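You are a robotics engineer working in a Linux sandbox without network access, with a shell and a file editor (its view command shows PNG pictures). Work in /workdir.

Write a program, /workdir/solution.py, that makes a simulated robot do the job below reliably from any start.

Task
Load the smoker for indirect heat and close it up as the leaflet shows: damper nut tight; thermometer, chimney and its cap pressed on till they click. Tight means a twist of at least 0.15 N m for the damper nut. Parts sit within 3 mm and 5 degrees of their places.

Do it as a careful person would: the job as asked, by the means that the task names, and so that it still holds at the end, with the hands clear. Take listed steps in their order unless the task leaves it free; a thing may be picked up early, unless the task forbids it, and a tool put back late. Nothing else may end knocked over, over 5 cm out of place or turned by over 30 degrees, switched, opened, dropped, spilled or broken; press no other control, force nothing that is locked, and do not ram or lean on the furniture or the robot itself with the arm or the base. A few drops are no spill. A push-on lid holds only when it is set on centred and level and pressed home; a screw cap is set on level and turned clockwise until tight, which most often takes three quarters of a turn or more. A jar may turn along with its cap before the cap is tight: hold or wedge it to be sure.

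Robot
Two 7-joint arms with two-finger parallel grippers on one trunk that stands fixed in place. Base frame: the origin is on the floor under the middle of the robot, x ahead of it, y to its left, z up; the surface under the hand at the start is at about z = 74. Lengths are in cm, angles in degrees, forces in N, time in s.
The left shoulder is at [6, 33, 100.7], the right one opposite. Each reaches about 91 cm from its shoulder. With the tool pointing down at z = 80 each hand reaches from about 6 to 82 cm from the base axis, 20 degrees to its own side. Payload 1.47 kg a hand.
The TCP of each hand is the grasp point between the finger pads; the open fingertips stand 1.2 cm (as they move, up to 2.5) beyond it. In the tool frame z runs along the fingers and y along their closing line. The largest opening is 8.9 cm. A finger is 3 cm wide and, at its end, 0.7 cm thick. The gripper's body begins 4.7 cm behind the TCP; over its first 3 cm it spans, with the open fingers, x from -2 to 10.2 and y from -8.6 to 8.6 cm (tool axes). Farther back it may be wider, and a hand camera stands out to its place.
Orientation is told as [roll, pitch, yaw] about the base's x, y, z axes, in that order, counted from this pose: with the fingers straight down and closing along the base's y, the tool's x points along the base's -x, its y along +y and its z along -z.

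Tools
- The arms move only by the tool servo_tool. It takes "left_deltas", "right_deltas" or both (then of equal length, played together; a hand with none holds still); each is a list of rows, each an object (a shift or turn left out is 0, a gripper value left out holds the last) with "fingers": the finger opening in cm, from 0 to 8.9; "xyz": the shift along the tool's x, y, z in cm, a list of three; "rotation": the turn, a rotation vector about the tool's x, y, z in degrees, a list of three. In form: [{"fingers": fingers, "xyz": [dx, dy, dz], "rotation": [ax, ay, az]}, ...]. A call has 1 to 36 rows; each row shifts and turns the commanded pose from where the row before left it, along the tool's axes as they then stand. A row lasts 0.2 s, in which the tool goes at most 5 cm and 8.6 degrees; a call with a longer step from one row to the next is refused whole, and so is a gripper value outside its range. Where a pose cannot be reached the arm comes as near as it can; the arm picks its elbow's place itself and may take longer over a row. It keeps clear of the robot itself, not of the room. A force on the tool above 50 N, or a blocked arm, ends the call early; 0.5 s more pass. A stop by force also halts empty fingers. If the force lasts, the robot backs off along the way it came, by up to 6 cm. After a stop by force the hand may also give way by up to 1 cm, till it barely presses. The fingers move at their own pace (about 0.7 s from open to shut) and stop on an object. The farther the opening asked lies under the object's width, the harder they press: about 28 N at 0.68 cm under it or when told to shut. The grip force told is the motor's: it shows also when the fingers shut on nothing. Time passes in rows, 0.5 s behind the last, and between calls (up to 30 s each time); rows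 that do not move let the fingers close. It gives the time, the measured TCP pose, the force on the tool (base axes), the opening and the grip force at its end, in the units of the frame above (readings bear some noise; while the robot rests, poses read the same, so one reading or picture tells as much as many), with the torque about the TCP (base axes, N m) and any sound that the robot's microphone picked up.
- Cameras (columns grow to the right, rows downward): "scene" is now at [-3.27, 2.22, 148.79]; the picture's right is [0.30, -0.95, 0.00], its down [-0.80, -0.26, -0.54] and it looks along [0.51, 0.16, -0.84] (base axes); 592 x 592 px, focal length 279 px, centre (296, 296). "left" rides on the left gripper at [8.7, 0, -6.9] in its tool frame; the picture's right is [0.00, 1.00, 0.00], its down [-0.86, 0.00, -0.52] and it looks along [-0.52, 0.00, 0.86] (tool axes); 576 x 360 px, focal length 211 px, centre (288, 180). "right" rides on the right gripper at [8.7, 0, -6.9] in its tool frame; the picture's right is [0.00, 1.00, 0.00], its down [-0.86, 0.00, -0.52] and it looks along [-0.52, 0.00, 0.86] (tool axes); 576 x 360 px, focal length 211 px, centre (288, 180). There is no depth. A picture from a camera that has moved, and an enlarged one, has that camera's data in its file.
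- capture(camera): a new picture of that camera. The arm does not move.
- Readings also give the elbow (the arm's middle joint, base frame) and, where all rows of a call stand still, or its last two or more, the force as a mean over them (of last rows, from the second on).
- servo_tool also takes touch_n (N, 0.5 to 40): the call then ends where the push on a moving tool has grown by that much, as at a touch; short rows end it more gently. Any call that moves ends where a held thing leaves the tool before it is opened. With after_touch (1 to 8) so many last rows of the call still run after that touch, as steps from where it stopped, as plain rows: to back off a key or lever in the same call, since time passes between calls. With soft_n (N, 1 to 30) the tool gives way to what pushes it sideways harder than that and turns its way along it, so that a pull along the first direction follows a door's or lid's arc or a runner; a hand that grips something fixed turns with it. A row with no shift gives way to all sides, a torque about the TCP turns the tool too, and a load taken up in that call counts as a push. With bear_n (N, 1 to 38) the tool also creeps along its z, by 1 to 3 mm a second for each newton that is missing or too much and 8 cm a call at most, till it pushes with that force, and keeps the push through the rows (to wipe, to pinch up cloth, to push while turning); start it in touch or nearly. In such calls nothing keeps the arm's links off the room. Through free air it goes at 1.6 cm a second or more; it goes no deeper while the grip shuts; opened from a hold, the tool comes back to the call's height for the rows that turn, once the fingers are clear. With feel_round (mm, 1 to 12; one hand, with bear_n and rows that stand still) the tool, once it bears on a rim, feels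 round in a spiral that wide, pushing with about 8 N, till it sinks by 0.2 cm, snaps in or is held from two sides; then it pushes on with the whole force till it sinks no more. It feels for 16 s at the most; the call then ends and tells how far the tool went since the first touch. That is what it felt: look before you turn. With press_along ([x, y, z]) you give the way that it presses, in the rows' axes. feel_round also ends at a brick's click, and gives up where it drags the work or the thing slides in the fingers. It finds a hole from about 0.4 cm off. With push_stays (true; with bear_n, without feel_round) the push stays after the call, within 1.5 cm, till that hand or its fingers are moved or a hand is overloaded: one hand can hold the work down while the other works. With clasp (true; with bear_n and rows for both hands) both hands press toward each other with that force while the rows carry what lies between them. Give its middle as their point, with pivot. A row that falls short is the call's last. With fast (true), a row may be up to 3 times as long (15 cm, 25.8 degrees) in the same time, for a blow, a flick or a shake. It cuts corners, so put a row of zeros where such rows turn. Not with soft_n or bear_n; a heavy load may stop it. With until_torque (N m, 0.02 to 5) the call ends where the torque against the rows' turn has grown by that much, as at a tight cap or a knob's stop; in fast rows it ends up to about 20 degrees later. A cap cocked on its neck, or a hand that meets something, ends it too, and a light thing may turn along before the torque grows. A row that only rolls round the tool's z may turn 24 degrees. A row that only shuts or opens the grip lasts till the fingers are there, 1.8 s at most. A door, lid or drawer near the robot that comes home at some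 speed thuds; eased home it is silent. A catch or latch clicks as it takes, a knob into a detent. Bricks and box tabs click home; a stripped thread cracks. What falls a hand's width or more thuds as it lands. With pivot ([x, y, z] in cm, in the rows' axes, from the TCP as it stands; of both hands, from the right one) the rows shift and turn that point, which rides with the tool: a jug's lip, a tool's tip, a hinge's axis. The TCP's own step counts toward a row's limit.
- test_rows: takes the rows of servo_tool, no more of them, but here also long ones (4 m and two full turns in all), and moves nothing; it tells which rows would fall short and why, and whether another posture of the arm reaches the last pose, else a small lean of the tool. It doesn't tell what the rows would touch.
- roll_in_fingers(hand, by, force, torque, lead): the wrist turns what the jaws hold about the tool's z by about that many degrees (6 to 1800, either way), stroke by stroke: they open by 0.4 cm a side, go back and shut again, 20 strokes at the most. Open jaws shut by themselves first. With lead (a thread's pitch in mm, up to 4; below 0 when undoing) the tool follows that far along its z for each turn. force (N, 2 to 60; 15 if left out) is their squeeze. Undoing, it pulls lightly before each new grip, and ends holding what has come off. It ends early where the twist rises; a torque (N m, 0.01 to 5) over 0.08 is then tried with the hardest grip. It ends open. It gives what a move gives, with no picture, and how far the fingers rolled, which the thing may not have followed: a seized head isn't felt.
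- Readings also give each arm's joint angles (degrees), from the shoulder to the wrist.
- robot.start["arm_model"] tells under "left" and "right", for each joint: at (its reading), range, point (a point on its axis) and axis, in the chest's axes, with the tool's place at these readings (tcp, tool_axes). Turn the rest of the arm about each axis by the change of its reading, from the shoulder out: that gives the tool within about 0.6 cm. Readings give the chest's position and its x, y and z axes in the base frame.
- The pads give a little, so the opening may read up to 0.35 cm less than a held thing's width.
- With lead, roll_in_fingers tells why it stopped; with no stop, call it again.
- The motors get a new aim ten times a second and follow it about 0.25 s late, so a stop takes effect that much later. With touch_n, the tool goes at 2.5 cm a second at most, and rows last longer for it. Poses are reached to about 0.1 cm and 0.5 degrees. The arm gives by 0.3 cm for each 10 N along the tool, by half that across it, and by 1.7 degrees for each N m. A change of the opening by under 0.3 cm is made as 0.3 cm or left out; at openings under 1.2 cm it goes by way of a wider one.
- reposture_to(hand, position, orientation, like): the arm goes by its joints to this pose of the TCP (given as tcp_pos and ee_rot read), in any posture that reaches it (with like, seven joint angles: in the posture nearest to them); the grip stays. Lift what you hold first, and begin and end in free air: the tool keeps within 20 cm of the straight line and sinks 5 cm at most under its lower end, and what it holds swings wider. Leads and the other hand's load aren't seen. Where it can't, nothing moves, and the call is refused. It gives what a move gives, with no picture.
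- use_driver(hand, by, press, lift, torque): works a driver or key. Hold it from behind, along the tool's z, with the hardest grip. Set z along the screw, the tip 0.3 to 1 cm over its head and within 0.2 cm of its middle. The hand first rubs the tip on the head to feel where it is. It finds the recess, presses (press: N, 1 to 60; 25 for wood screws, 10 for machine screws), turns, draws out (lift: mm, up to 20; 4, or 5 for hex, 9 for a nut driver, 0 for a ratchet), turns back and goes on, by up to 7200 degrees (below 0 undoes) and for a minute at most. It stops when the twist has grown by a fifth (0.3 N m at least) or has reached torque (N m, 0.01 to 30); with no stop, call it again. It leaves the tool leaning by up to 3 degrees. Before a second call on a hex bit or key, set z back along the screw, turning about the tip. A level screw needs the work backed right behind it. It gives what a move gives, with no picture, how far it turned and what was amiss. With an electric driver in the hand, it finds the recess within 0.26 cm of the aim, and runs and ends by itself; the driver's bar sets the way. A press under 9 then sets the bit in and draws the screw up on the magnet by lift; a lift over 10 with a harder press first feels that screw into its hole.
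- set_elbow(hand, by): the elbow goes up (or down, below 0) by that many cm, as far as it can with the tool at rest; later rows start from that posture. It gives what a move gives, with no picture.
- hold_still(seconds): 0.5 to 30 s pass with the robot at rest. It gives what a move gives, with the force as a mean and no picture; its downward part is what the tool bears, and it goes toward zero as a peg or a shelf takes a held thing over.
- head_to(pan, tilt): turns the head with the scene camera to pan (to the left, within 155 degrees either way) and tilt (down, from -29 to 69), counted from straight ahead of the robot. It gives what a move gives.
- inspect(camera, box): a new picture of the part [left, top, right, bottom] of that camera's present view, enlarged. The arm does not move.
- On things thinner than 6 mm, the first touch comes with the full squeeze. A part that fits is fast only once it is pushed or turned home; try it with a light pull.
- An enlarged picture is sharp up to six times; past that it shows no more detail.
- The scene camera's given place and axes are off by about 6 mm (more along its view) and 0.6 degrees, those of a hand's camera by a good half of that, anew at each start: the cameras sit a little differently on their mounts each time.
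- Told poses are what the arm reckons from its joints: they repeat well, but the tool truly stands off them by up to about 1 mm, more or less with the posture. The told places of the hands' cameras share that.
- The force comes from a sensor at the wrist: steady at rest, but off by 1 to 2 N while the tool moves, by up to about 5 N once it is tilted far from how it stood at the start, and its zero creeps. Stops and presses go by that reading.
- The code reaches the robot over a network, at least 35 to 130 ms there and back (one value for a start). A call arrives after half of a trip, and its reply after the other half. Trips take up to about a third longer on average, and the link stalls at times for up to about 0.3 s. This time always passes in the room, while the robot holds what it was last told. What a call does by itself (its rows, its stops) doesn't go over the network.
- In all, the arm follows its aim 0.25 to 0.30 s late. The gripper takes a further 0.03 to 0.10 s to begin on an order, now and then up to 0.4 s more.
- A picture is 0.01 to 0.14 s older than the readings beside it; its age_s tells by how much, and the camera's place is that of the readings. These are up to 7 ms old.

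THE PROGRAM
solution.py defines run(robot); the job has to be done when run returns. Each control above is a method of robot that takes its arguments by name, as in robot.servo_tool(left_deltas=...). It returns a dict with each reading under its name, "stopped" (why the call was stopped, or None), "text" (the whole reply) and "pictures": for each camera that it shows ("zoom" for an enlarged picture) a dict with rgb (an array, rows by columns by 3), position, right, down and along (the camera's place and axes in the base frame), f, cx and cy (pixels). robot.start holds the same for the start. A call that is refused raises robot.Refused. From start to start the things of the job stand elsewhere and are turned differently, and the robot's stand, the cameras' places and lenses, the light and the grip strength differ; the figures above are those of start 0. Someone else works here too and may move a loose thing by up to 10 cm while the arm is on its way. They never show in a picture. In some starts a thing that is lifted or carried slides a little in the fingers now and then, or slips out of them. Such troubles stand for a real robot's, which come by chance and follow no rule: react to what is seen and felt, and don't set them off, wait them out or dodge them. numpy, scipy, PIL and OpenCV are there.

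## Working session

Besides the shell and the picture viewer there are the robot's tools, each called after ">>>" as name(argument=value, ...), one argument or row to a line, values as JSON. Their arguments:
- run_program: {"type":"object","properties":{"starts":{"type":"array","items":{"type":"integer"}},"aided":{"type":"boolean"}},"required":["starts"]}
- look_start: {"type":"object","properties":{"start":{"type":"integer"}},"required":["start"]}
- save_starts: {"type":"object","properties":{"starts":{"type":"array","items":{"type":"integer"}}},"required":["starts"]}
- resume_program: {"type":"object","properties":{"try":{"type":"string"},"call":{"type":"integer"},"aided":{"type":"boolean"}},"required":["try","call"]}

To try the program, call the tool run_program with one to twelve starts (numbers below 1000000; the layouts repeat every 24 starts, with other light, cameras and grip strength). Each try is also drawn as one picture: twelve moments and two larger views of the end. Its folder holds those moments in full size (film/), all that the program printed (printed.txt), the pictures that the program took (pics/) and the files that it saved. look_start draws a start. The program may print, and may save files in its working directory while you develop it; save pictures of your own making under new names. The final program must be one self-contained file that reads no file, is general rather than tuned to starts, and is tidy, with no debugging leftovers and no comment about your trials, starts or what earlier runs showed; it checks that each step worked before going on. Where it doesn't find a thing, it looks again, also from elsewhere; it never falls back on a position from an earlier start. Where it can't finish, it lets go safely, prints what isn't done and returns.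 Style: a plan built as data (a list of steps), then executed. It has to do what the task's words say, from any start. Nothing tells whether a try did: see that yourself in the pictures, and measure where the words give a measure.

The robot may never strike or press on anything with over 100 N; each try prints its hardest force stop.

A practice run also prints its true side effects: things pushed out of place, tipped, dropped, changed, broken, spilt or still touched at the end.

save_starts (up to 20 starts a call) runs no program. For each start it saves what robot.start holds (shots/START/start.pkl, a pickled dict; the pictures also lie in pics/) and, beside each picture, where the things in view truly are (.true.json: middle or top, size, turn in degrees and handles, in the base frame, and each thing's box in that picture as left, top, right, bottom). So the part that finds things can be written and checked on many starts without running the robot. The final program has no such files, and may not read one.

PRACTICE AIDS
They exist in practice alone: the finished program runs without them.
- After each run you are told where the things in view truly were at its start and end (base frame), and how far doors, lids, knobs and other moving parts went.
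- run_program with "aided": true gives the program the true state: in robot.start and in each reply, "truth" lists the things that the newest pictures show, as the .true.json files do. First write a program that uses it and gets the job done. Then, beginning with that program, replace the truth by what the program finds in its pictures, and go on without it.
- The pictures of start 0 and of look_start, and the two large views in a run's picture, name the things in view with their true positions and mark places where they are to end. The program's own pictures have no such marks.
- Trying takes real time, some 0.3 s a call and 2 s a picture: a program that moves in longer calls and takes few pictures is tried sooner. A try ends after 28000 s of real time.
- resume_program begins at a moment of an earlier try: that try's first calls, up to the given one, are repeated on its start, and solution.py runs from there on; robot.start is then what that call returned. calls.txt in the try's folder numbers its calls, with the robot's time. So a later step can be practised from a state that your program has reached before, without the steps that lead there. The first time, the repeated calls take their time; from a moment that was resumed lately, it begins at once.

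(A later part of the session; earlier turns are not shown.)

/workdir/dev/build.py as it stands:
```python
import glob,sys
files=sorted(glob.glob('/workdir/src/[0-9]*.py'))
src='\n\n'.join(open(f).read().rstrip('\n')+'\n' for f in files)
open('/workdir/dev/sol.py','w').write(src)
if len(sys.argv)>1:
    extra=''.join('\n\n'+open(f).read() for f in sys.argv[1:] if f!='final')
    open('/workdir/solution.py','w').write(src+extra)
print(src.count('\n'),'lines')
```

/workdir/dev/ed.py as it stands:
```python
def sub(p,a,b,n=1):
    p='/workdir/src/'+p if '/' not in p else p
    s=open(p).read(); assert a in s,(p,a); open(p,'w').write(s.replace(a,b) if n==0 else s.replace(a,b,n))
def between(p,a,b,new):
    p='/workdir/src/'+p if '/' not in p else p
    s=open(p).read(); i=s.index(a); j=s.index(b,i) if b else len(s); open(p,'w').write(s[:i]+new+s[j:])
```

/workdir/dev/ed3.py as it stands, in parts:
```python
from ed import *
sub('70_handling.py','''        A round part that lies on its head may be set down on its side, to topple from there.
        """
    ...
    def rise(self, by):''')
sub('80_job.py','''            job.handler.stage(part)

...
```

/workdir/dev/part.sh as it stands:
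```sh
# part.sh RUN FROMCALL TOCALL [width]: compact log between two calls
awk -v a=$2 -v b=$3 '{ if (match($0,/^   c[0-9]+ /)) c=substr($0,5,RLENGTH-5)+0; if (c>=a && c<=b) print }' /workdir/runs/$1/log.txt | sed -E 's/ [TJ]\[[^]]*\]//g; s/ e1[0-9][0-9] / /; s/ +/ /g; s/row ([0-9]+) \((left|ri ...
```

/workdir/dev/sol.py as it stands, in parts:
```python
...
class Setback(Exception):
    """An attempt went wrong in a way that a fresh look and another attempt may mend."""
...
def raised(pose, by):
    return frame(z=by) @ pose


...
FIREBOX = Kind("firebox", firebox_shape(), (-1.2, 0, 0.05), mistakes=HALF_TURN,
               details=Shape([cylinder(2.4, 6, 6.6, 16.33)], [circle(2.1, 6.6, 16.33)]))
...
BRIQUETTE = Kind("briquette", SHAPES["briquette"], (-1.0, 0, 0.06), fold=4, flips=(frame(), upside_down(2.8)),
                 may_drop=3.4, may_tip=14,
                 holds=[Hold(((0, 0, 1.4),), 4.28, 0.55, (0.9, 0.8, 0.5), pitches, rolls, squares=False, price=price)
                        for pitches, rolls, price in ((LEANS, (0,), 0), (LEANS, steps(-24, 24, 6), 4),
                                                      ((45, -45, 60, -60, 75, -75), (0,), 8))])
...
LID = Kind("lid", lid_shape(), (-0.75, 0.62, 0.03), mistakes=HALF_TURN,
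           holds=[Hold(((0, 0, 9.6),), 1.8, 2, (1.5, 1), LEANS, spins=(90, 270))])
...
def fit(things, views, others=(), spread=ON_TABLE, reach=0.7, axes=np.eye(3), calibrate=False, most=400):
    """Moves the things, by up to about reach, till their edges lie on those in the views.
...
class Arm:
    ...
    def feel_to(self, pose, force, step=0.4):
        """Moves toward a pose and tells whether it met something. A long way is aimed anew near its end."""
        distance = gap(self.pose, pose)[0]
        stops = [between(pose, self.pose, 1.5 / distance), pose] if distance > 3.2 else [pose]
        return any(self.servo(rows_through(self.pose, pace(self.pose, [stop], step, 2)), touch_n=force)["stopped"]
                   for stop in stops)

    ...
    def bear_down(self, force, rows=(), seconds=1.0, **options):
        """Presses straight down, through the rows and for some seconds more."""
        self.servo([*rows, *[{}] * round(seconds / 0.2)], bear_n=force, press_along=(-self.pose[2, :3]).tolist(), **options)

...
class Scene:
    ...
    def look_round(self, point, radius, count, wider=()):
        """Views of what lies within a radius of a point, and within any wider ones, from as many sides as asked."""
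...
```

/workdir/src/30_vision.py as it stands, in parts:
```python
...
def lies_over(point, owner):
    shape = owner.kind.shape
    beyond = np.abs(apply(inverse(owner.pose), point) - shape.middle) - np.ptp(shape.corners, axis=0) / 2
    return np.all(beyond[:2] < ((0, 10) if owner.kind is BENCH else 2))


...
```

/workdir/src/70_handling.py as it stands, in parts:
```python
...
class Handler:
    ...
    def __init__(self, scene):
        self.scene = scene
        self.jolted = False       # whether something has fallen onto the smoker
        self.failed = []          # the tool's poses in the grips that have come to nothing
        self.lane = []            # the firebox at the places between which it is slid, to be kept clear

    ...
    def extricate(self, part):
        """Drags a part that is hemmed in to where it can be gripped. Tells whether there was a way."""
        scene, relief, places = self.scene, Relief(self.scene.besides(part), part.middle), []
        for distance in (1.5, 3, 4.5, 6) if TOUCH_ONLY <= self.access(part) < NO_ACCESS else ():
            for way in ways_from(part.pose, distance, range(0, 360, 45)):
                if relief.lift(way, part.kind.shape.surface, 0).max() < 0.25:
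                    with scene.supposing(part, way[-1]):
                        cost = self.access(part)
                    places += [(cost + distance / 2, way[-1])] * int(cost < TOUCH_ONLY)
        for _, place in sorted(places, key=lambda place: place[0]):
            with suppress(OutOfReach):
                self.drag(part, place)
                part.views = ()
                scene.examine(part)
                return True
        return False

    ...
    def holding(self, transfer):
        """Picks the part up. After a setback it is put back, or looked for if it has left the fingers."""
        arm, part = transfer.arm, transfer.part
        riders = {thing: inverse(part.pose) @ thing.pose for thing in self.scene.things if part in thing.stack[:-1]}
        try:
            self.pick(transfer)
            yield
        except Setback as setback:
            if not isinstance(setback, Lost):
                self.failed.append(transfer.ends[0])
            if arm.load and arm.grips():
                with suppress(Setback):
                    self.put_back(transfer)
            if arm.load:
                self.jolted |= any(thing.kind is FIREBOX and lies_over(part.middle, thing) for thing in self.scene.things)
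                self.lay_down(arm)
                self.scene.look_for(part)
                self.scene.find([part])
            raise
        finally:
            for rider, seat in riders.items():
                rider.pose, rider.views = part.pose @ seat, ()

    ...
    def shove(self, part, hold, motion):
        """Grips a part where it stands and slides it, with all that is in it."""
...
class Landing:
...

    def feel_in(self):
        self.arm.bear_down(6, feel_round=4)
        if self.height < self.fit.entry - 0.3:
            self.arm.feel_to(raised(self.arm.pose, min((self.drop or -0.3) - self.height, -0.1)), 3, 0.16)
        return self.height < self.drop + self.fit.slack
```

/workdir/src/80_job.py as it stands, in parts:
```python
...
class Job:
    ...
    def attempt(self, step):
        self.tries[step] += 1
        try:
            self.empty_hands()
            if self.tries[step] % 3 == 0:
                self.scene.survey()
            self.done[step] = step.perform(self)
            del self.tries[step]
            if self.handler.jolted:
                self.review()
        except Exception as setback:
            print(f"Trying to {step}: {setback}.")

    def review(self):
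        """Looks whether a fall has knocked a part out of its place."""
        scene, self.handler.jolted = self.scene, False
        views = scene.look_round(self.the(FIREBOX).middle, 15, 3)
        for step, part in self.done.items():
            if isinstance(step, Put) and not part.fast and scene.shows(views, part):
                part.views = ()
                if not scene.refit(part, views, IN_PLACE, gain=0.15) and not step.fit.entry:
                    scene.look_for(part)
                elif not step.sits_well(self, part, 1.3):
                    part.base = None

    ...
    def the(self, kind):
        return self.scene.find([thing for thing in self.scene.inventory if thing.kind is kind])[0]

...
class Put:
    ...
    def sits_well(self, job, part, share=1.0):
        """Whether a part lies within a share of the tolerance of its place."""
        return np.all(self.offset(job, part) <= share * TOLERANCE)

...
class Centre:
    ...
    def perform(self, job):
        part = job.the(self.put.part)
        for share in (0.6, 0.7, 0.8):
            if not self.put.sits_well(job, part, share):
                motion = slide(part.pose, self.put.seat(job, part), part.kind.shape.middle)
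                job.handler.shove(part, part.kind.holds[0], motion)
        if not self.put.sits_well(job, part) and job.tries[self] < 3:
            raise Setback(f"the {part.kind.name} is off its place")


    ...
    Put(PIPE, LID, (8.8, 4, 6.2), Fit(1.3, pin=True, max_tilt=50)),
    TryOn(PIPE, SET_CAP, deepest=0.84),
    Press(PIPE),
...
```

```bash
cd /workdir; sh dev/part.sh 033_start19 440 660 230 | sed 's/ J\[.*\] e[0-9]*//' | grep -v " w8\.8\|search\|hunt\|  fit v" | cut -c1-200 | head -150
```

```text
 c440 571s r 36 {'touch_n': 3} p[63.31,0.9,83.14] r[5.4,-0.1,-96.8] F[0.2,0.0,-0.5] w0.29 g24.7 
 c441 572s r 4 {'touch_n': 3} p[63.34,0.9,82.5] r[5.4,-0.1,-96.8] F[0.2,0.2,-0.4] w0.29 g25.3 
 c442 575s r 10 {'touch_n': 3} p[63.19,0.98,81.23] r[5.4,0.2,-96.7] F[-0.2,0.1,1.8] w0.29 g24.8 
 c443 576s r 2 p[63.2,0.99,81.15] r[4.9,0.0,-96.7] F[0.2,0.0,0.2] w1.41 g0.1 
 c444 577s r 4 p[63.19,0.94,83.1] r[4.9,0.0,-96.7] F[0.0,0.1,0.2] w1.41 g0.1 
 c445 578s r 4 p[63.18,0.93,89.14] r[5.1,0.2,-96.7] F[0.4,0.1,0.5] w1.41 g0.1 
 refit v134 drip pan s0.93 n1 at[68.28 0.35 78.98] yaw -6.6 tilt 0.0 d[-0.21 -0.01 0. ] | truth d[-0.12 -0.05 -0.02] yaw 173.0 tilt 0
The drip pan is 0.16 cm and 0.1 degrees off its place.
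 TRUE offset drip pan [-0.13 0.08 0. ] yaw 0 tilt 0
== step 13 centre the drip pan call 446 t 578.5 real 580
== step 14 put the heat baffle in its place call 446 t 578.5 real 580
 refit v135,136 heat baffle s0.87 n6 at[ 36.03 -15.03 77.17] yaw -0.6 tilt 0.0 d[ 0.02 -0.03 0. ] | truth d[-0.17 -0.13 -0.03] yaw -1.0 tilt 0
 choose 0.3s heat baffle [ 36.03 -15.03 77.17] yaw -1 tilt 0 sup 0.87 right cost 0.57 open 2.1 drop 0.00 tilts 0/0/0 tip[0. 0. 4.4] to [61.28 1.13 76.9 ]
 c456 592s r 16 p[36.07,-15.0,87.93] r[-0.2,-0.2,-90.6] F[0.1,0.3,0.5] w2.03 g0.0 
 refit v137 heat baffle s0.82 n6 at[ 36.03 -15.02 77.17] yaw -0.6 tilt 0.0 d[0.01 0.01 0. ] | truth d[-0.17 -0.12 -0.03] yaw -1.0 tilt 0
 c458 594s r 8 {'touch_n': 4} p[35.96,-15.06,84.86] r[0.2,0.3,-90.6] F[0.1,0.2,0.3] w2.03 g0.0 
 c459 596s r 4 {'touch_n': 4} p[36.13,-15.03,83.42] r[-0.2,-0.2,-90.6] F[0.3,0.2,0.5] w2.03 g0.0 
 refit v138 heat baffle s0.79 n6 at[ 36.04 -15.01 77.17] yaw -0.6 tilt 0.0 d[ 0.01 0.01 -0. ] | truth d[-0.16 -0.11 -0.03] yaw -1.0 tilt 0
 c461 598s r 7 {'touch_n': 4} p[36.07,-15.03,80.88] r[0.2,-0.2,-90.6] F[0.0,0.3,0.6] w2.03 g0.0 
 c462 599s r 2 p[36.08,-15.01,80.88] r[0.2,0.1,-90.7] F[0.5,-0.2,0.5] w0.29 g25.0 
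 c464 600s r 3 p[36.06,-15.04,81.9] r[0.2,0.0,-90.6] F[0.1,0.3,-1.4] w0.29 g25.2 
 c465 601s r 3 p[36.05,-14.99,84.91] r[0.2,0.0,-90.6] F[0.3,0.3,-1.6] w0.29 g25.4 
 load v140 heat baffle at[-0.02 0. 3.71] s0.84 | true[0.12 0.06 3.59] tilt 0 (est 0)
 c468 606s r 19 p[61.32,1.05,94.4] r[-0.1,0.1,-96.8] F[0.1,0.4,-1.7] w0.29 g25.4 
 load v141 heat baffle at[-0.02 0. 3.71] s0.65 | true[0.07 0.02 3.65] tilt 0 (est 0)
 c470 607s r 2 p[61.33,1.16,94.42] r[-0.1,0.1,-96.7] F[0.2,0.2,-1.4] w0.29 g25.5 
 c471 609s r 8 {'touch_n': 3} p[61.21,1.15,91.39] r[-0.1,0.1,-96.7] F[0.2,0.4,-1.4] w0.29 g25.4 
 load v142 heat baffle at[-0.02 0. 3.71] s0.80 | true[0.06 0.03 3.66] tilt 0 (est 0)
 c473 613s r 36 {'touch_n': 3} p[61.29,1.07,88.98] r[-0.1,0.1,-96.7] F[1.5,0.0,-1.7] w0.29 g25.6 row 17: TOUCH 
 c474 637s r 5 {'bear_n': 6,'feel_round': 4} p[62.04,1.28,83.71] r[-0.2,0.1,-92.4] F[-2.8,0.9,2.6] w0.32 g25.1 ['the right tool went since the first touch: [0.71,0.14,-0.06]']
 c475 638s r 2 {'touch_n': 3} p[62.03,1.16,83.71] r[-0.4,0.1,-92.3] F[-2.0,0.8,-0.1] w0.32 g25.2 row 2: TOUCH 
 c476 639s r 2 p[62.23,1.15,83.7] r[0.1,0.1,-92.7] F[-0.1,0.3,0.2] w1.41 g0.1 
 c477 640s r 4 p[62.22,1.14,85.69] r[0.1,0.2,-92.7] F[0.0,0.4,0.2] w1.41 g0.1 
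 c478 642s r 4 p[62.2,1.13,91.72] r[0.0,0.0,-92.7] F[0.0,0.2,0.2] w1.41 g0.0 
 refit v143 heat baffle s0.89 n1 at[61.92 1.2 80.07] yaw -2.1 tilt 0.0 d[-0.08 0.05 0. ] | truth d[-0.18 -0.1 -0.03] yaw -2.0 tilt 0
 refit v143,144,145 heat baffle s0.86 n3 at[61.93 1.2 80.07] yaw -2.0 tilt 0.0 d[ 0.01 0. -0. ] | truth d[-0.17 -0.1 -0.03] yaw -2.0 tilt 0
 refit v143,144,145 heat baffle s0.87 n6 at[61.93 1.2 80.07] yaw -2.0 tilt 0.0 d[0. 0. 0.] | truth d[-0.17 -0.1 -0.03] yaw -2.0 tilt 0
The heat baffle is 0.66 cm and 4.7 degrees off its place.
 TRUE offset heat baffle [ 0.7 0.2 -0. ] yaw 5 tilt 0
Trying to put the heat baffle in its place: the heat baffle is off its place.
== step 14 put the heat baffle in its place call 485 t 648.7 real 697
 refit v146,147 firebox s0.57 n6 at[63.6 0.84 81.44] yaw -6.7 tilt 0.0 d[ 0.01 -0.01 -0. ] | truth d[-0.1 -0.06 0.09] yaw -7.0 tilt 0
 refit v148,149 heat baffle s0.92 n6 at[61.97 1.22 80.07] yaw -1.9 tilt 0.0 d[ 0.04 0.01 -0. ] | truth d[-0.13 -0.08 -0.03] yaw -2.0 tilt 0
 choose 0.3s heat baffle [61.97 1.22 80.07] yaw -2 tilt 0 sup 0.92 right cost 0.74 open 2.1 drop 0.00 tilts 0/0/0 tip[ 0. -2. 4.4] to [61.28 1.11 76.9 ]
 c501 671s r 19 p[61.87,-0.86,90.78] r[-0.2,0.0,88.3] F[0.0,0.3,0.5] w2.03 g0.0 
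 refit v150 heat baffle s0.88 n6 at[61.97 1.22 80.07] yaw -1.9 tilt 0.0 d[ 0. 0. -0.] | truth d[-0.13 -0.08 -0.03] yaw -2.0 tilt 0
 c503 673s r 8 {'touch_n': 4} p[61.89,-0.75,87.85] r[0.4,0.0,88.3] F[0.1,0.5,0.5] w2.03 g0.1 
 c504 674s r 4 {'touch_n': 4} p[61.92,-0.71,86.2] r[-0.1,0.0,87.8] F[0.0,0.4,0.7] w2.03 g0.0 
 refit v151 heat baffle s0.86 n6 at[61.97 1.22 80.07] yaw -1.9 tilt 0.0 d[-0. -0. -0.] | truth d[-0.13 -0.08 -0.03] yaw -2.0 tilt 0
 c506 677s r 7 {'touch_n': 4} p[61.91,-0.84,83.82] r[-0.1,0.0,88.3] F[0.0,0.4,0.7] w2.03 g0.0 
 c507 678s r 2 p[61.94,-0.85,83.89] r[-0.1,0.0,88.2] F[0.1,0.4,0.4] w0.32 g25.2 
 c509 679s r 3 p[61.93,-0.89,84.81] r[-0.1,0.2,88.2] F[0.1,-1.4,-1.9] w0.29 g25.7 
 TRUTH moved drip pan [68.4 0.4 79. ] -> [68.9 0.3 79. ] tilt 0 call 510
 c510 680s r 3 p[61.9,-0.89,87.9] r[-0.1,0.1,88.1] F[-0.6,-0.3,-1.3] w0.32 g25.4 
 load v153 heat baffle at[-2.07 0. 3.82] s0.63 | true[-2.13 -0.01 3.78] tilt 0 (est 0)
 c513 682s r 8 p[61.01,-0.91,94.55] r[-0.2,-0.1,83.7] F[-0.1,0.3,-1.6] w0.29 g24.7 
 load v154 heat baffle at[-2.07 0. 3.82] s0.81 | true[-2.15 0.04 3.83] tilt 0 (est 0)
 c515 685s r 8 {'touch_n': 3} p[61.02,-0.91,91.46] r[-0.1,0.0,83.2] F[-0.1,0.4,-1.5] w0.29 g24.5 
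 load v155 heat baffle at[-2.07 0. 3.82] s0.73 | true[-2.09 -0.02 3.74] tilt 0 (est 0)
 c517 692s r 36 {'touch_n': 3} p[61.1,-0.96,86.81] r[0.3,-0.3,83.3] F[0.9,0.2,-2.0] w0.29 g25.6 row 31: TOUCH 
 c518 711s r 5 {'bear_n': 6,'feel_round': 4} p[61.35,-0.25,83.85] r[-0.4,-0.1,85.1] F[6.1,-5.8,5.2] w0.32 g25.5 ['the right tool went since the first touch: [0.24,0.66,-0.07]']
 c519 712s r 2 {'touch_n': 3} p[61.37,-0.26,83.85] r[-0.3,0.0,84.7] F[1.5,0.7,-0.5] w0.32 g25.8 row 2: TOUCH 
 c520 713s r 2 p[61.37,-0.26,83.84] r[-0.3,0.0,85.3] F[-0.1,0.3,0.5] w1.41 g0.1 
 c521 714s r 4 p[61.32,-0.24,85.8] r[-0.3,0.0,85.3] F[0.0,0.4,0.5] w1.41 g0.0 
 c522 716s r 4 p[61.31,-0.2,91.87] r[-0.4,-0.1,85.3] F[-0.1,0.2,0.5] w1.41 g0.0 
 refit v156 heat baffle s0.91 n1 at[61.58 1.79 80.07] yaw -5.3 tilt 0.0 d[0. 0. 0.] | truth d[-0.02 -0.01 -0.03] yaw -5.0 tilt 0
 refit v156,157,158 heat baffle s0.88 n3 at[61.57 1.71 80.07] yaw -5.5 tilt 0.0 d[-0.01 -0.09 0. ] | truth d[-0.03 -0.09 -0.03] yaw -5.0 tilt 0
 refit v156,157,158 heat baffle s0.89 n6 at[61.57 1.71 80.07] yaw -5.5 tilt 0.0 d[0. 0. 0.] | truth d[-0.03 -0.09 -0.03] yaw -5.0 tilt 0
The heat baffle is 0.66 cm and 1.2 degrees off its place.
 TRUE offset heat baffle [ 0.15 0.64 -0. ] yaw 2 tilt 0
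Trying to put the heat baffle in its place: the heat baffle is off its place.
== step 14 put the heat baffle in its place call 529 t 722.4 real 817
 fit v159,160,161,162,163,164,165,166,167,168,169,170,171,172,173,174 bench sup 0.63 at[56.13 2.07 96. ] yaw 0.1 tilt 0.0 d[-0.26 0.02 0. ] r[-0. 0. 0.2]
 refit v168,174,166,167 firebox s0.59 n6 at[63.61 0.85 81.44] yaw -6.6 tilt 0.0 d[0. 0.01 0. ] | truth d[-0.09 -0.05 0.09] yaw -7.0 tilt 0
 refit v170,168,169,164 fittings board s0.69 n6 at[ 64.55 -31.57 75.5 ] yaw -89.9 tilt 0.0 d[ 0.01 -0. -0. ]
 refit v168,174,166,167 heat baffle s0.73 n6 at[61.57 1.7 80.07] yaw -5.5 tilt 0.0 d[-0. -0.01 0. ] | truth d[-0.03 -0.1 -0.03] yaw -5.0 tilt 0
 refit v174,172,160,173 grease cup s0.47 n6 at[67.09 27.55 76.25] yaw -1.9 tilt 0.0 d[ 0.01 -0.01 -0. ]
 refit v164,170,163,169 cooking grate s0.79 n6 at[ 50.18 -28.02 75.92] yaw 88.0 tilt 0.0 d[ 0.01 -0.02 0. ] | truth d[-0.22 -0.02 0.02] yaw 88.0 tilt 0
 refit v164,163,165,166 brisket s0.72 n6 at[ 28.74 -14.9 76. ] yaw -6.0 tilt 0.0 d[-0.01 -0.02 -0. ] | truth d[-0.16 -0.1 -0. ] yaw 174.0 tilt 0
 refit v160,172,159,171 lid s0.72 n6 at[50.84 33.77 79.15] yaw -90.1 tilt 0.0 d[-0.02 -0.03 -0. ] | truth d[-0.16 -0.03 -0.05] yaw -90.0 tilt 0
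 refit v170,168,169,167 vent damper s0.65 n6 at[ 78.95 -32.53 74.4 ] yaw 36.5 tilt 0.0 d[ 0.01 -0. 0. ] | truth d[-0.05 -0.03 0. ] yaw 36.0 tilt 0
 refit v168,170,167,169 damper nut s0.75 n6 at[ 76.77 -17.36 74.8 ] yaw -0.7 tilt 0.0 d[ 0.01 0. -0. ]
 refit v168,170,164,167 thermometer s0.59 n6 at[ 66.38 -18.09 75.18] yaw 91.1 tilt 49.0 d[ 0. -0.02 0. ]
 refit v174,172,160,173 chimney pipe s0.48 n6 at[68.76 19.89 75.95] yaw -100.0 tilt 90.0 d[-0.01 -0. -0. ]
 refit v170,168,164,169 chimney cap s0.75 n6 at[ 65.8 -30.61 76.6 ] yaw -2.3 tilt 0.0 d[-0. 0. -0.]
 fit v168,174,146,166,16,10 firebox sup 0.56 at[63.61 0.84 81.44] yaw -6.6 tilt 0.0 d[ 0.01 -0.01 -0. ] r[-0. 0. -0.] | truth d[-0.09 -0.06 0.09] yaw -7.0 tilt 0
 fit v170,12,168,6,169,10 fittings board sup 0.71 at[ 64.55 -31.59 75.5 ] yaw -90.0 tilt 0.0 d[-0. -0.02 0. ] r[ 0. -0. -0.]
 fit v158,158,156,156,157,157 heat baffle sup 0.88 at[61.56 1.71 80.07] yaw -5.5 tilt 0.0 d[-0.01 0.01 0. ] r[-0. -0. 0.] | truth d[-0.04 -0.09 -0.03] yaw -5.0 tilt 0
 fit v14,174,172,16,160,2 grease cup sup 0.49 at[67.11 27.56 76.25] yaw -2.6 tilt 0.0 d[ 0.02 0. -0. ] r[-0. -0. -0.7]
 fit v164,6,170,163,5,169 cooking grate sup 0.77 at[ 50.2 -28.04 75.92] yaw 88.0 tilt 0.0 d[ 0.01 -0.01 0. ] r[-0. 0. -0.] | truth d[-0.2 -0.04 0.02] yaw 88.0 tilt 0
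 fit v6,164,8,5,163,7 brisket sup 0.76 at[ 28.77 -14.9 76. ] yaw -6.0 tilt 0.0 d[ 0.02 -0.01 -0. ] r[-0. 0. -0.] | truth d[-0.13 -0.1 -0. ] yaw 174.0 tilt 0
 fit v160,172,159,171,13,3 lid sup 0.74 at[50.87 33.78 79.15] yaw -90.1 tilt 0.0 d[ 0.01 -0.01 -0. ] r[-0. 0. -0.1] | truth d[-0.13 -0.02 -0.05] yaw -90.0 tilt 0
 fit v12,170,10,168,11,169 vent damper sup 0.67 at[ 78.94 -32.56 74.4 ] yaw 36.5 tilt 0.0 d[-0.01 -0.02 0. ] r[ 0. 0. -0.] | truth d[-0.06 -0.06 0. ] yaw 36.0 tilt 0
 fit v10,168,170,12,9,167 damper nut sup 0.75 at[ 76.76 -17.38 74.8 ] yaw -0.9 tilt 0.0 d[-0.01 -0.02 -0. ] r[ 0. 0. -0.2]
 fit v10,168,170,12,164,6 thermometer sup 0.60 at[ 66.38 -18.11 75.18] yaw 91.2 tilt 49.0 d[-0. -0.02 0. ] r[0. 0. 0.1]
 fit v174,16,14,172,160,2 chimney pipe sup 0.53 at[68.75 19.9 75.95] yaw -100.0 tilt 90.0 d[-0.01 0.01 -0. ] r[ 0. -0. 0.1]
 fit v170,12,10,168,164,6 chimney cap sup 0.71 at[ 65.8 -30.63 76.6 ] yaw -2.5 tilt 0.0 d[-0. -0.02 -0. ] r[ 0. 0. -0.2]
 refit v175,176 firebox s0.54 n6 at[63.6 0.85 81.44] yaw -6.6 tilt 0.0 d[-0.01 0.01 -0. ] | truth d[-0.1 -0.05 0.09] yaw -7.0 tilt 0
 refit v177,178 heat baffle s0.63 n2 at[61.48 1.41 80.07] yaw -5.2 tilt 0.0 d[-0.09 -0.3 -0. ] | truth d[-0.12 -0.39 -0.03] yaw -5.0 tilt 0
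 choose 0.3s heat baffle [61.48 1.41 80.07] yaw -5 tilt 0 sup 0.63 left cost 0.45 open 2.1 drop 0.00 tilts 0/0/0 tip[0. 0. 4.4] to [61.28 1.12 76.9 ]
 c584 793s l 15 p[61.46,1.34,90.87] r[0.2,-0.1,-95.2] F[-0.1,0.1,0.7] w2.03 g0.1 
 refit v179 heat baffle s0.84 n1 at[61.44 1.92 80.07] yaw -5.6 tilt 0.0 d[-0.03 0.52 -0. ] | truth d[-0.16 0.12 -0.03] yaw -5.0 tilt 0
 c586 794s l 2 p[61.51,1.97,90.88] r[0.3,-0.1,-95.3] F[-0.3,-0.2,0.7] w2.03 g0.1 
 c587 796s l 8 {'touch_n': 4} p[61.44,1.99,87.65] r[0.2,0.0,-95.7] F[-0.1,0.0,0.9] w2.03 g0.1 
 c588 797s l 4 {'touch_n': 4} p[61.42,1.87,86.31] r[-0.3,-0.2,-95.8] F[0.0,0.1,0.7] w2.03 g0.1 
 refit v180 heat baffle s0.77 n2 at[61.45 1.93 80.07] yaw -5.6 tilt 0.0 d[ 0.01 0.01 -0. ] | truth d[-0.15 0.13 -0.03] yaw -5.0 tilt 0
 c590 799s l 7 {'touch_n': 4} p[61.39,1.99,83.91] r[0.2,0.2,-95.4] F[-0.1,0.1,0.8] w2.03 g0.1 
 c591 800s l 2 p[61.47,1.86,83.71] r[0.1,0.2,-95.5] F[-0.2,0.0,0.7] w2.03 g0.1 
 c592 802s l 2 p[61.49,1.86,83.72] r[0.1,0.2,-95.6] F[0.7,-0.2,0.8] w0.32 g25.1 
 c594 803s l 3 p[61.44,1.87,83.95] r[0.0,-0.1,-95.9] F[5.2,-3.5,-11.5] w0.32 g25.3 
 c595 804s l 3 p[61.4,2.0,86.81] r[-0.2,0.1,-96.1] F[2.6,-0.9,-13.7] w0.32 g25.7 
 load v182 heat baffle at[0.04 0. 3.65] s0.57 | true[-0.81 0.14 4.09] tilt 18 (est 0)
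 c598 805s l 9 p[61.46,1.79,95.56] r[0.2,0.2,-95.4] F[-0.1,0.0,0.9] w0.0 g20.6 row 4: the held thing left the tool; the commanded pose is now the measured one 
 c599 807s l 2 p[61.45,1.76,95.56] r[0.2,0.2,-95.4] F[-0.1,0.0,0.8] w1.41 g0.0 
 c600 808s l 4 p[61.48,1.8,97.57] r[0.2,0.2,-95.4] F[-0.2,0.0,0.9] w1.41 g0.1 
 c601 809s l 4 p[61.46,1.79,103.56] r[0.2,0.2,-95.4] F[-0.3,0.0,0.7] w1.41 g0.1 
 refit v184,183,185 firebox s0.50 n6 at[63.6 0.85 81.44] yaw -6.6 tilt 0.0 d[-0. -0.01 0. ] | truth d[-0.1 -0.05 0.09] yaw -6.0 tilt 0
 refit v185,183,184 fittings board s0.66 n6 at[ 64.55 -31.59 75.5 ] yaw -90.0 tilt 0.0 d[0. 0. 0.]
 refit v185,184,183 cooking grate s0.70 n6 at[ 50.21 -28.05 75.92] yaw 88.0 tilt 0.0 d[ 0.02 -0.02 0. ] | truth d[-0.19 -0.05 0.02] yaw 88.0 tilt 0
 refit v184,185,183 thermometer s0.58 n6 at[ 66.39 -18.12 75.18] yaw 90.6 tilt 49.0 d[ 0.02 -0.01 0. ]
 refit v184,183,185 chimney pipe s0.46 n6 at[68.75 19.9 75.95] yaw -100.0 tilt 90.0 d[-0. -0. -0.]
 refit v185,183,184 chimney cap s0.47 n6 at[ 65.79 -30.63 76.6 ] yaw -2.9 tilt 0.0 d[-0. 0. -0.]
Trying to put the heat baffle in its place: the heat baffle left the fingers.
== step 14 put the heat baffle in its place call 610 t 822.0 real 942
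 refit v186,187 firebox s0.55 n6 at[63.51 0.87 81.44] yaw -6.7 tilt 0.0 d[-0.09 0.02 0. ] | truth d[-0.19 -0.03 0.09] yaw -6.0 tilt 0
 refit v188 heat baffle s0.87 n1 at[61.18 1.37 80.07] yaw -6.2 tilt 0.0 d[0. 0. 0.] | truth d[-0.12 0.07 -0.03] yaw -6.0 tilt 0
 refit v188,189,190 heat baffle s0.81 n3 at[61.19 1.26 80.07] yaw -6.3 tilt 0.0 d[ 0. -0.11 -0. ] | truth d[-0.11 -0.04 -0.03] yaw -6.0 tilt 0
 refit v188,189,190 heat baffle s0.85 n6 at[61.19 1.26 80.07] yaw -6.3 tilt 0.0 d[0. 0. 0.] | truth d[-0.11 -0.04 -0.03] yaw -6.0 tilt 0
The heat baffle is 0.12 cm and 0.3 degrees off its place.
 TRUE offset heat baffle [-0.09 0.15 -0. ] yaw 0 tilt 0
 refit v191,192,193 charcoal basket s0.57 n3 at[53.97 2.06 79.86] yaw -6.4 tilt 0.0 d[0. 0. 0.] | truth d[-0.13 -0.04 -0.04] yaw -6.0 tilt 0
 refit v191,192,193 briquette s0.50 n3 at[51.81 7.54 78.7 ] yaw -6.5 tilt 0.0 d[-0.05 0.29 0. ] | truth d[-0.19 0.24 0. ] yaw -96.0 tilt 0
 refit v191,192,193 briquette s0.43 n3 at[51. -3.12 78.7 ] yaw -5.7 tilt 0.0 d[ 0.16 -0.47 0. ] | truth d[ 0. -0.52 0. ] yaw -96.0 tilt 0
 refit v191,192,193 briquette s0.39 n3 at[56.56 1.74 78.7 ] yaw -6.0 tilt 0.0 d[0. 0. 0.] | truth d[-0.14 0.04 0. ] yaw -6.0 tilt 0
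 refit v191,192,193 briquette s0.44 n3 at[57.28 6.91 78.7 ] yaw -5.0 tilt 0.0 d[0.23 0.21 0. ] | truth d[0.08 0.31 0. ] yaw -96.0 tilt 0
 refit v191,192,193 briquette s0.51 n3 at[56.2 -2.98 78.7 ] yaw -7.2 tilt 0.0 d[0.28 0.17 0. ] | truth d[0.1 0.12 0. ] yaw 174.0 tilt 0
 refit v191,192,193 hickory stick s0.63 n3 at[51.41 2.23 81.28] yaw -6.1 tilt 0.0 d[0. 0. 0.] | truth d[-0.09 -0.07 -0.02] yaw -6.0 tilt 0
 refit v191,192,193 hickory stick s0.68 n3 at[56.61 1.76 81.28] yaw -6.3 tilt 0.0 d[0. 0. 0.] | truth d[-0.09 -0.14 -0.02] yaw -6.0 tilt 0
 refit v191,192,193 drip pan s0.75 n3 at[68.78 0.45 78.98] yaw -4.4 tilt 0.0 d[0.6 0.07 0. ] | truth d[-0.02 0.05 -0.02] yaw 175.0 tilt 0
 refit v191,192,193 heat baffle s0.71 n3 at[61.19 1.26 80.07] yaw -6.3 tilt 0.0 d[0. 0. 0.] | truth d[-0.11 -0.04 -0.03] yaw -6.0 tilt 0
== step 4 put the briquette in its place call 634 t 852.8 real 976
 refit v194 briquette s0.86 n1 at[50.88 -2.65 78.7 ] yaw -6.3 tilt 0.0 d[-0.12 0.47 0. ] | truth d[-0.12 -0.05 0. ] yaw -96.0 tilt 0
 refit v194,195,196,197,198 charcoal basket s0.70 n5 at[54.03 2.09 79.86] yaw -6.3 tilt 0.0 d[ 0.06 0.02 -0. ] | truth d[-0.07 -0.01 -0.04] yaw -6.0 tilt 0
 refit v194,195,196,197,198 briquette s0.55 n5 at[50.9 -2.54 78.7 ] yaw -5.0 tilt 0.0 d[-0.06 0.1 0. ] | truth d[-0.1 0.06 0. ] yaw -96.0 tilt 0
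 refit v194,195,196,197,198 briquette s0.62 n6 at[50.9 -2.54 78.7 ] yaw -5.0 tilt 0.0 d[0. 0. 0.] | truth d[-0.1 0.06 0. ] yaw -96.0 tilt 0
The briquette is 0.09 cm and 1.3 degrees off its place.
 TRUE offset briquette [ 0.03 0.03 -0. ] yaw 0 tilt 0
== step 12 put the drip pan in its place call 645 t 864.8 real 989
 refit v199 drip pan s0.87 n1 at[68.72 0.35 78.98] yaw -4.7 tilt 0.0 d[-0.06 -0.1 0. ] | truth d[-0.08 -0.05 -0.02] yaw 175.0 tilt 0
 refit v199,200,201 drip pan s0.84 n3 at[68.73 0.36 78.98] yaw -4.6 tilt 0.0 d[0. 0.01 0. ] | truth d[-0.07 -0.04 -0.02] yaw 175.0 tilt 0
```

```bash
cd /workdir/dev; cat > ed4.py <<'E'
from ed import *
between('70_handling.py','    def feel_in(self):',None,'''    def sink(self, force):
        """Pushes the part on down with some more force. Tells whether it gave way."""
        height = self.height
        self.arm.feel_to(raised(self.arm.pose, min((self.drop or -0.3) - height, -0.1)), force, 0.16)
        return self.height < height - 0.3

    def feel_in(self):
        """Feels round for the way in, unless the part only rubs. Tells whether it got down."""
        down = self.drop + self.fit.slack
        for _ in range(0 if self.fit.pin else 4):
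            if not self.sink(4) or self.height < down:
                break
        if self.height > down:
            self.arm.bear_down(6, feel_round=4)
            if self.height < self.fit.entry - 0.3:
                self.sink(3)
        return self.height < down
''')
sub('70_handling.py','''        self.jolted = False       # whether something has fallen onto the smoker
''','')
sub('70_handling.py','''                self.jolted |= any(thing.kind is FIREBOX and lies_over(part.middle, thing) for thing in self.scene.things)
''','')
sub('80_job.py','''            del self.tries[step]
            if self.handler.jolted:
                self.review()
''','''            if self.tries.pop(step) > 1 and not self.the(LID).base:
                self.review()
''')
sub('80_job.py','''        """Looks whether a fall has knocked a part out of its place."""
        scene, self.handler.jolted = self.scene, False
        views = scene.look_round(self.the(FIREBOX).middle, 15, 3)
''','''        """Looks whether a setback has left some other part out of its place."""
        scene, views = self.scene, self.scene.look_round(self.the(FIREBOX).middle, 15, 3)
''')
sub('80_job.py','step.sits_well(self, part, 1.3)','step.sits_well(self, part, 1.2 if part.kind is BRIQUETTE else 0.9)')
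sub('80_job.py','''                job.handler.shove(part, part.kind.holds[0], motion)
        if not self.put.sits_well(job, part) and job.tries[self] < 3:
            raise Setback(f"the {part.kind.name} is off its place")
''','''                with suppress(OutOfReach):
                    job.handler.shove(part, part.kind.holds[0], motion)
        if not self.put.sits_well(job, part) and job.tries[self] < 3:
            raise Setback(f"the {part.kind.name} is off its place")
        return part
''')
sub('80_job.py','deepest=0.84','deepest=0.83')
E
python ed4.py; python build.py; cat e1.py; cat dry.sh; grep -n "jolted" *.py | grep -v "^sol\|^ed" | head
```

```text
2664 lines
ATTEMPTS=4
# dry.sh [seed] [layouts]
cd /workdir; python dev/build.py >/dev/null; cd dev; export OMP_NUM_THREADS=1; S=${1:+:$1}; L=${2:-$(seq 0 23)}
for l in $L; do echo $l$S; done | xargs -P2 -n1 python dry.py 2>&1 | sort -n
p41.py:41:between('70_handling.py','        self.jolted = False','    def stage(','''        self.jolted = False       # whether something has fallen onto the smoker
p41.py:173:                self.jolted |= any(thing.kind is FIREBOX and lies_over(part.middle, thing) for thing in self.scene.things)
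x6.py:50:        self.jolted = False       # whether something has fallen onto the smoker
x6.py:93:            raise''','''                self.jolted |= any(thing.kind is FIREBOX and lies_over(part.middle, thing) for thing in self.scene.things)
x6.py:148:            if self.handler.jolted:
x6.py:155:        scene, self.handler.jolted = self.scene, False
```

```bash
cd /workdir; sh dev/dry.sh "" "14 16 19 20 18 22"; cd dev; python build.py hook.py e1.py
```

```text
14 33s rows 5554 STAGE stick l c3.5 t20/20; SLIDE [-4.  0.] at 3; SLIDE [-4.  0.] at 18; reach dampe o0 t54; dampe r c7.4 t40/40; STAGE dampe r c7.4 t40/40; SLIDE [ 4. -0.] at 23; reach fireb o2.05 t10; reach pipe o2.5 t20; reach cap o0.0 t20 
16 36s rows 4889 SLIDE [-4.  0.] at 18 
18 26s rows 4944 pipe l c7.6 t40/52 tip180; STAGE pipe l c7.6 t40/52 tip180; reach pipe o2.5 t10; reach cap o0.0 t10 
19 30s rows 5114 SLIDE [-12.   0.] at 15; SLIDE [ 8. -0.] at 23; STAGE therm r c2.4 t4/45; reach therm o0.0 t8; reach pipe o2.5 t20; reach cap o0.0 t20 
20 28s rows 5020 stick l c8.6 t25/0; SLIDE [-4.  0.] at 21 
22 27s rows 4791 stick l c8.3 d0.6 t20/20 
2664 lines
```

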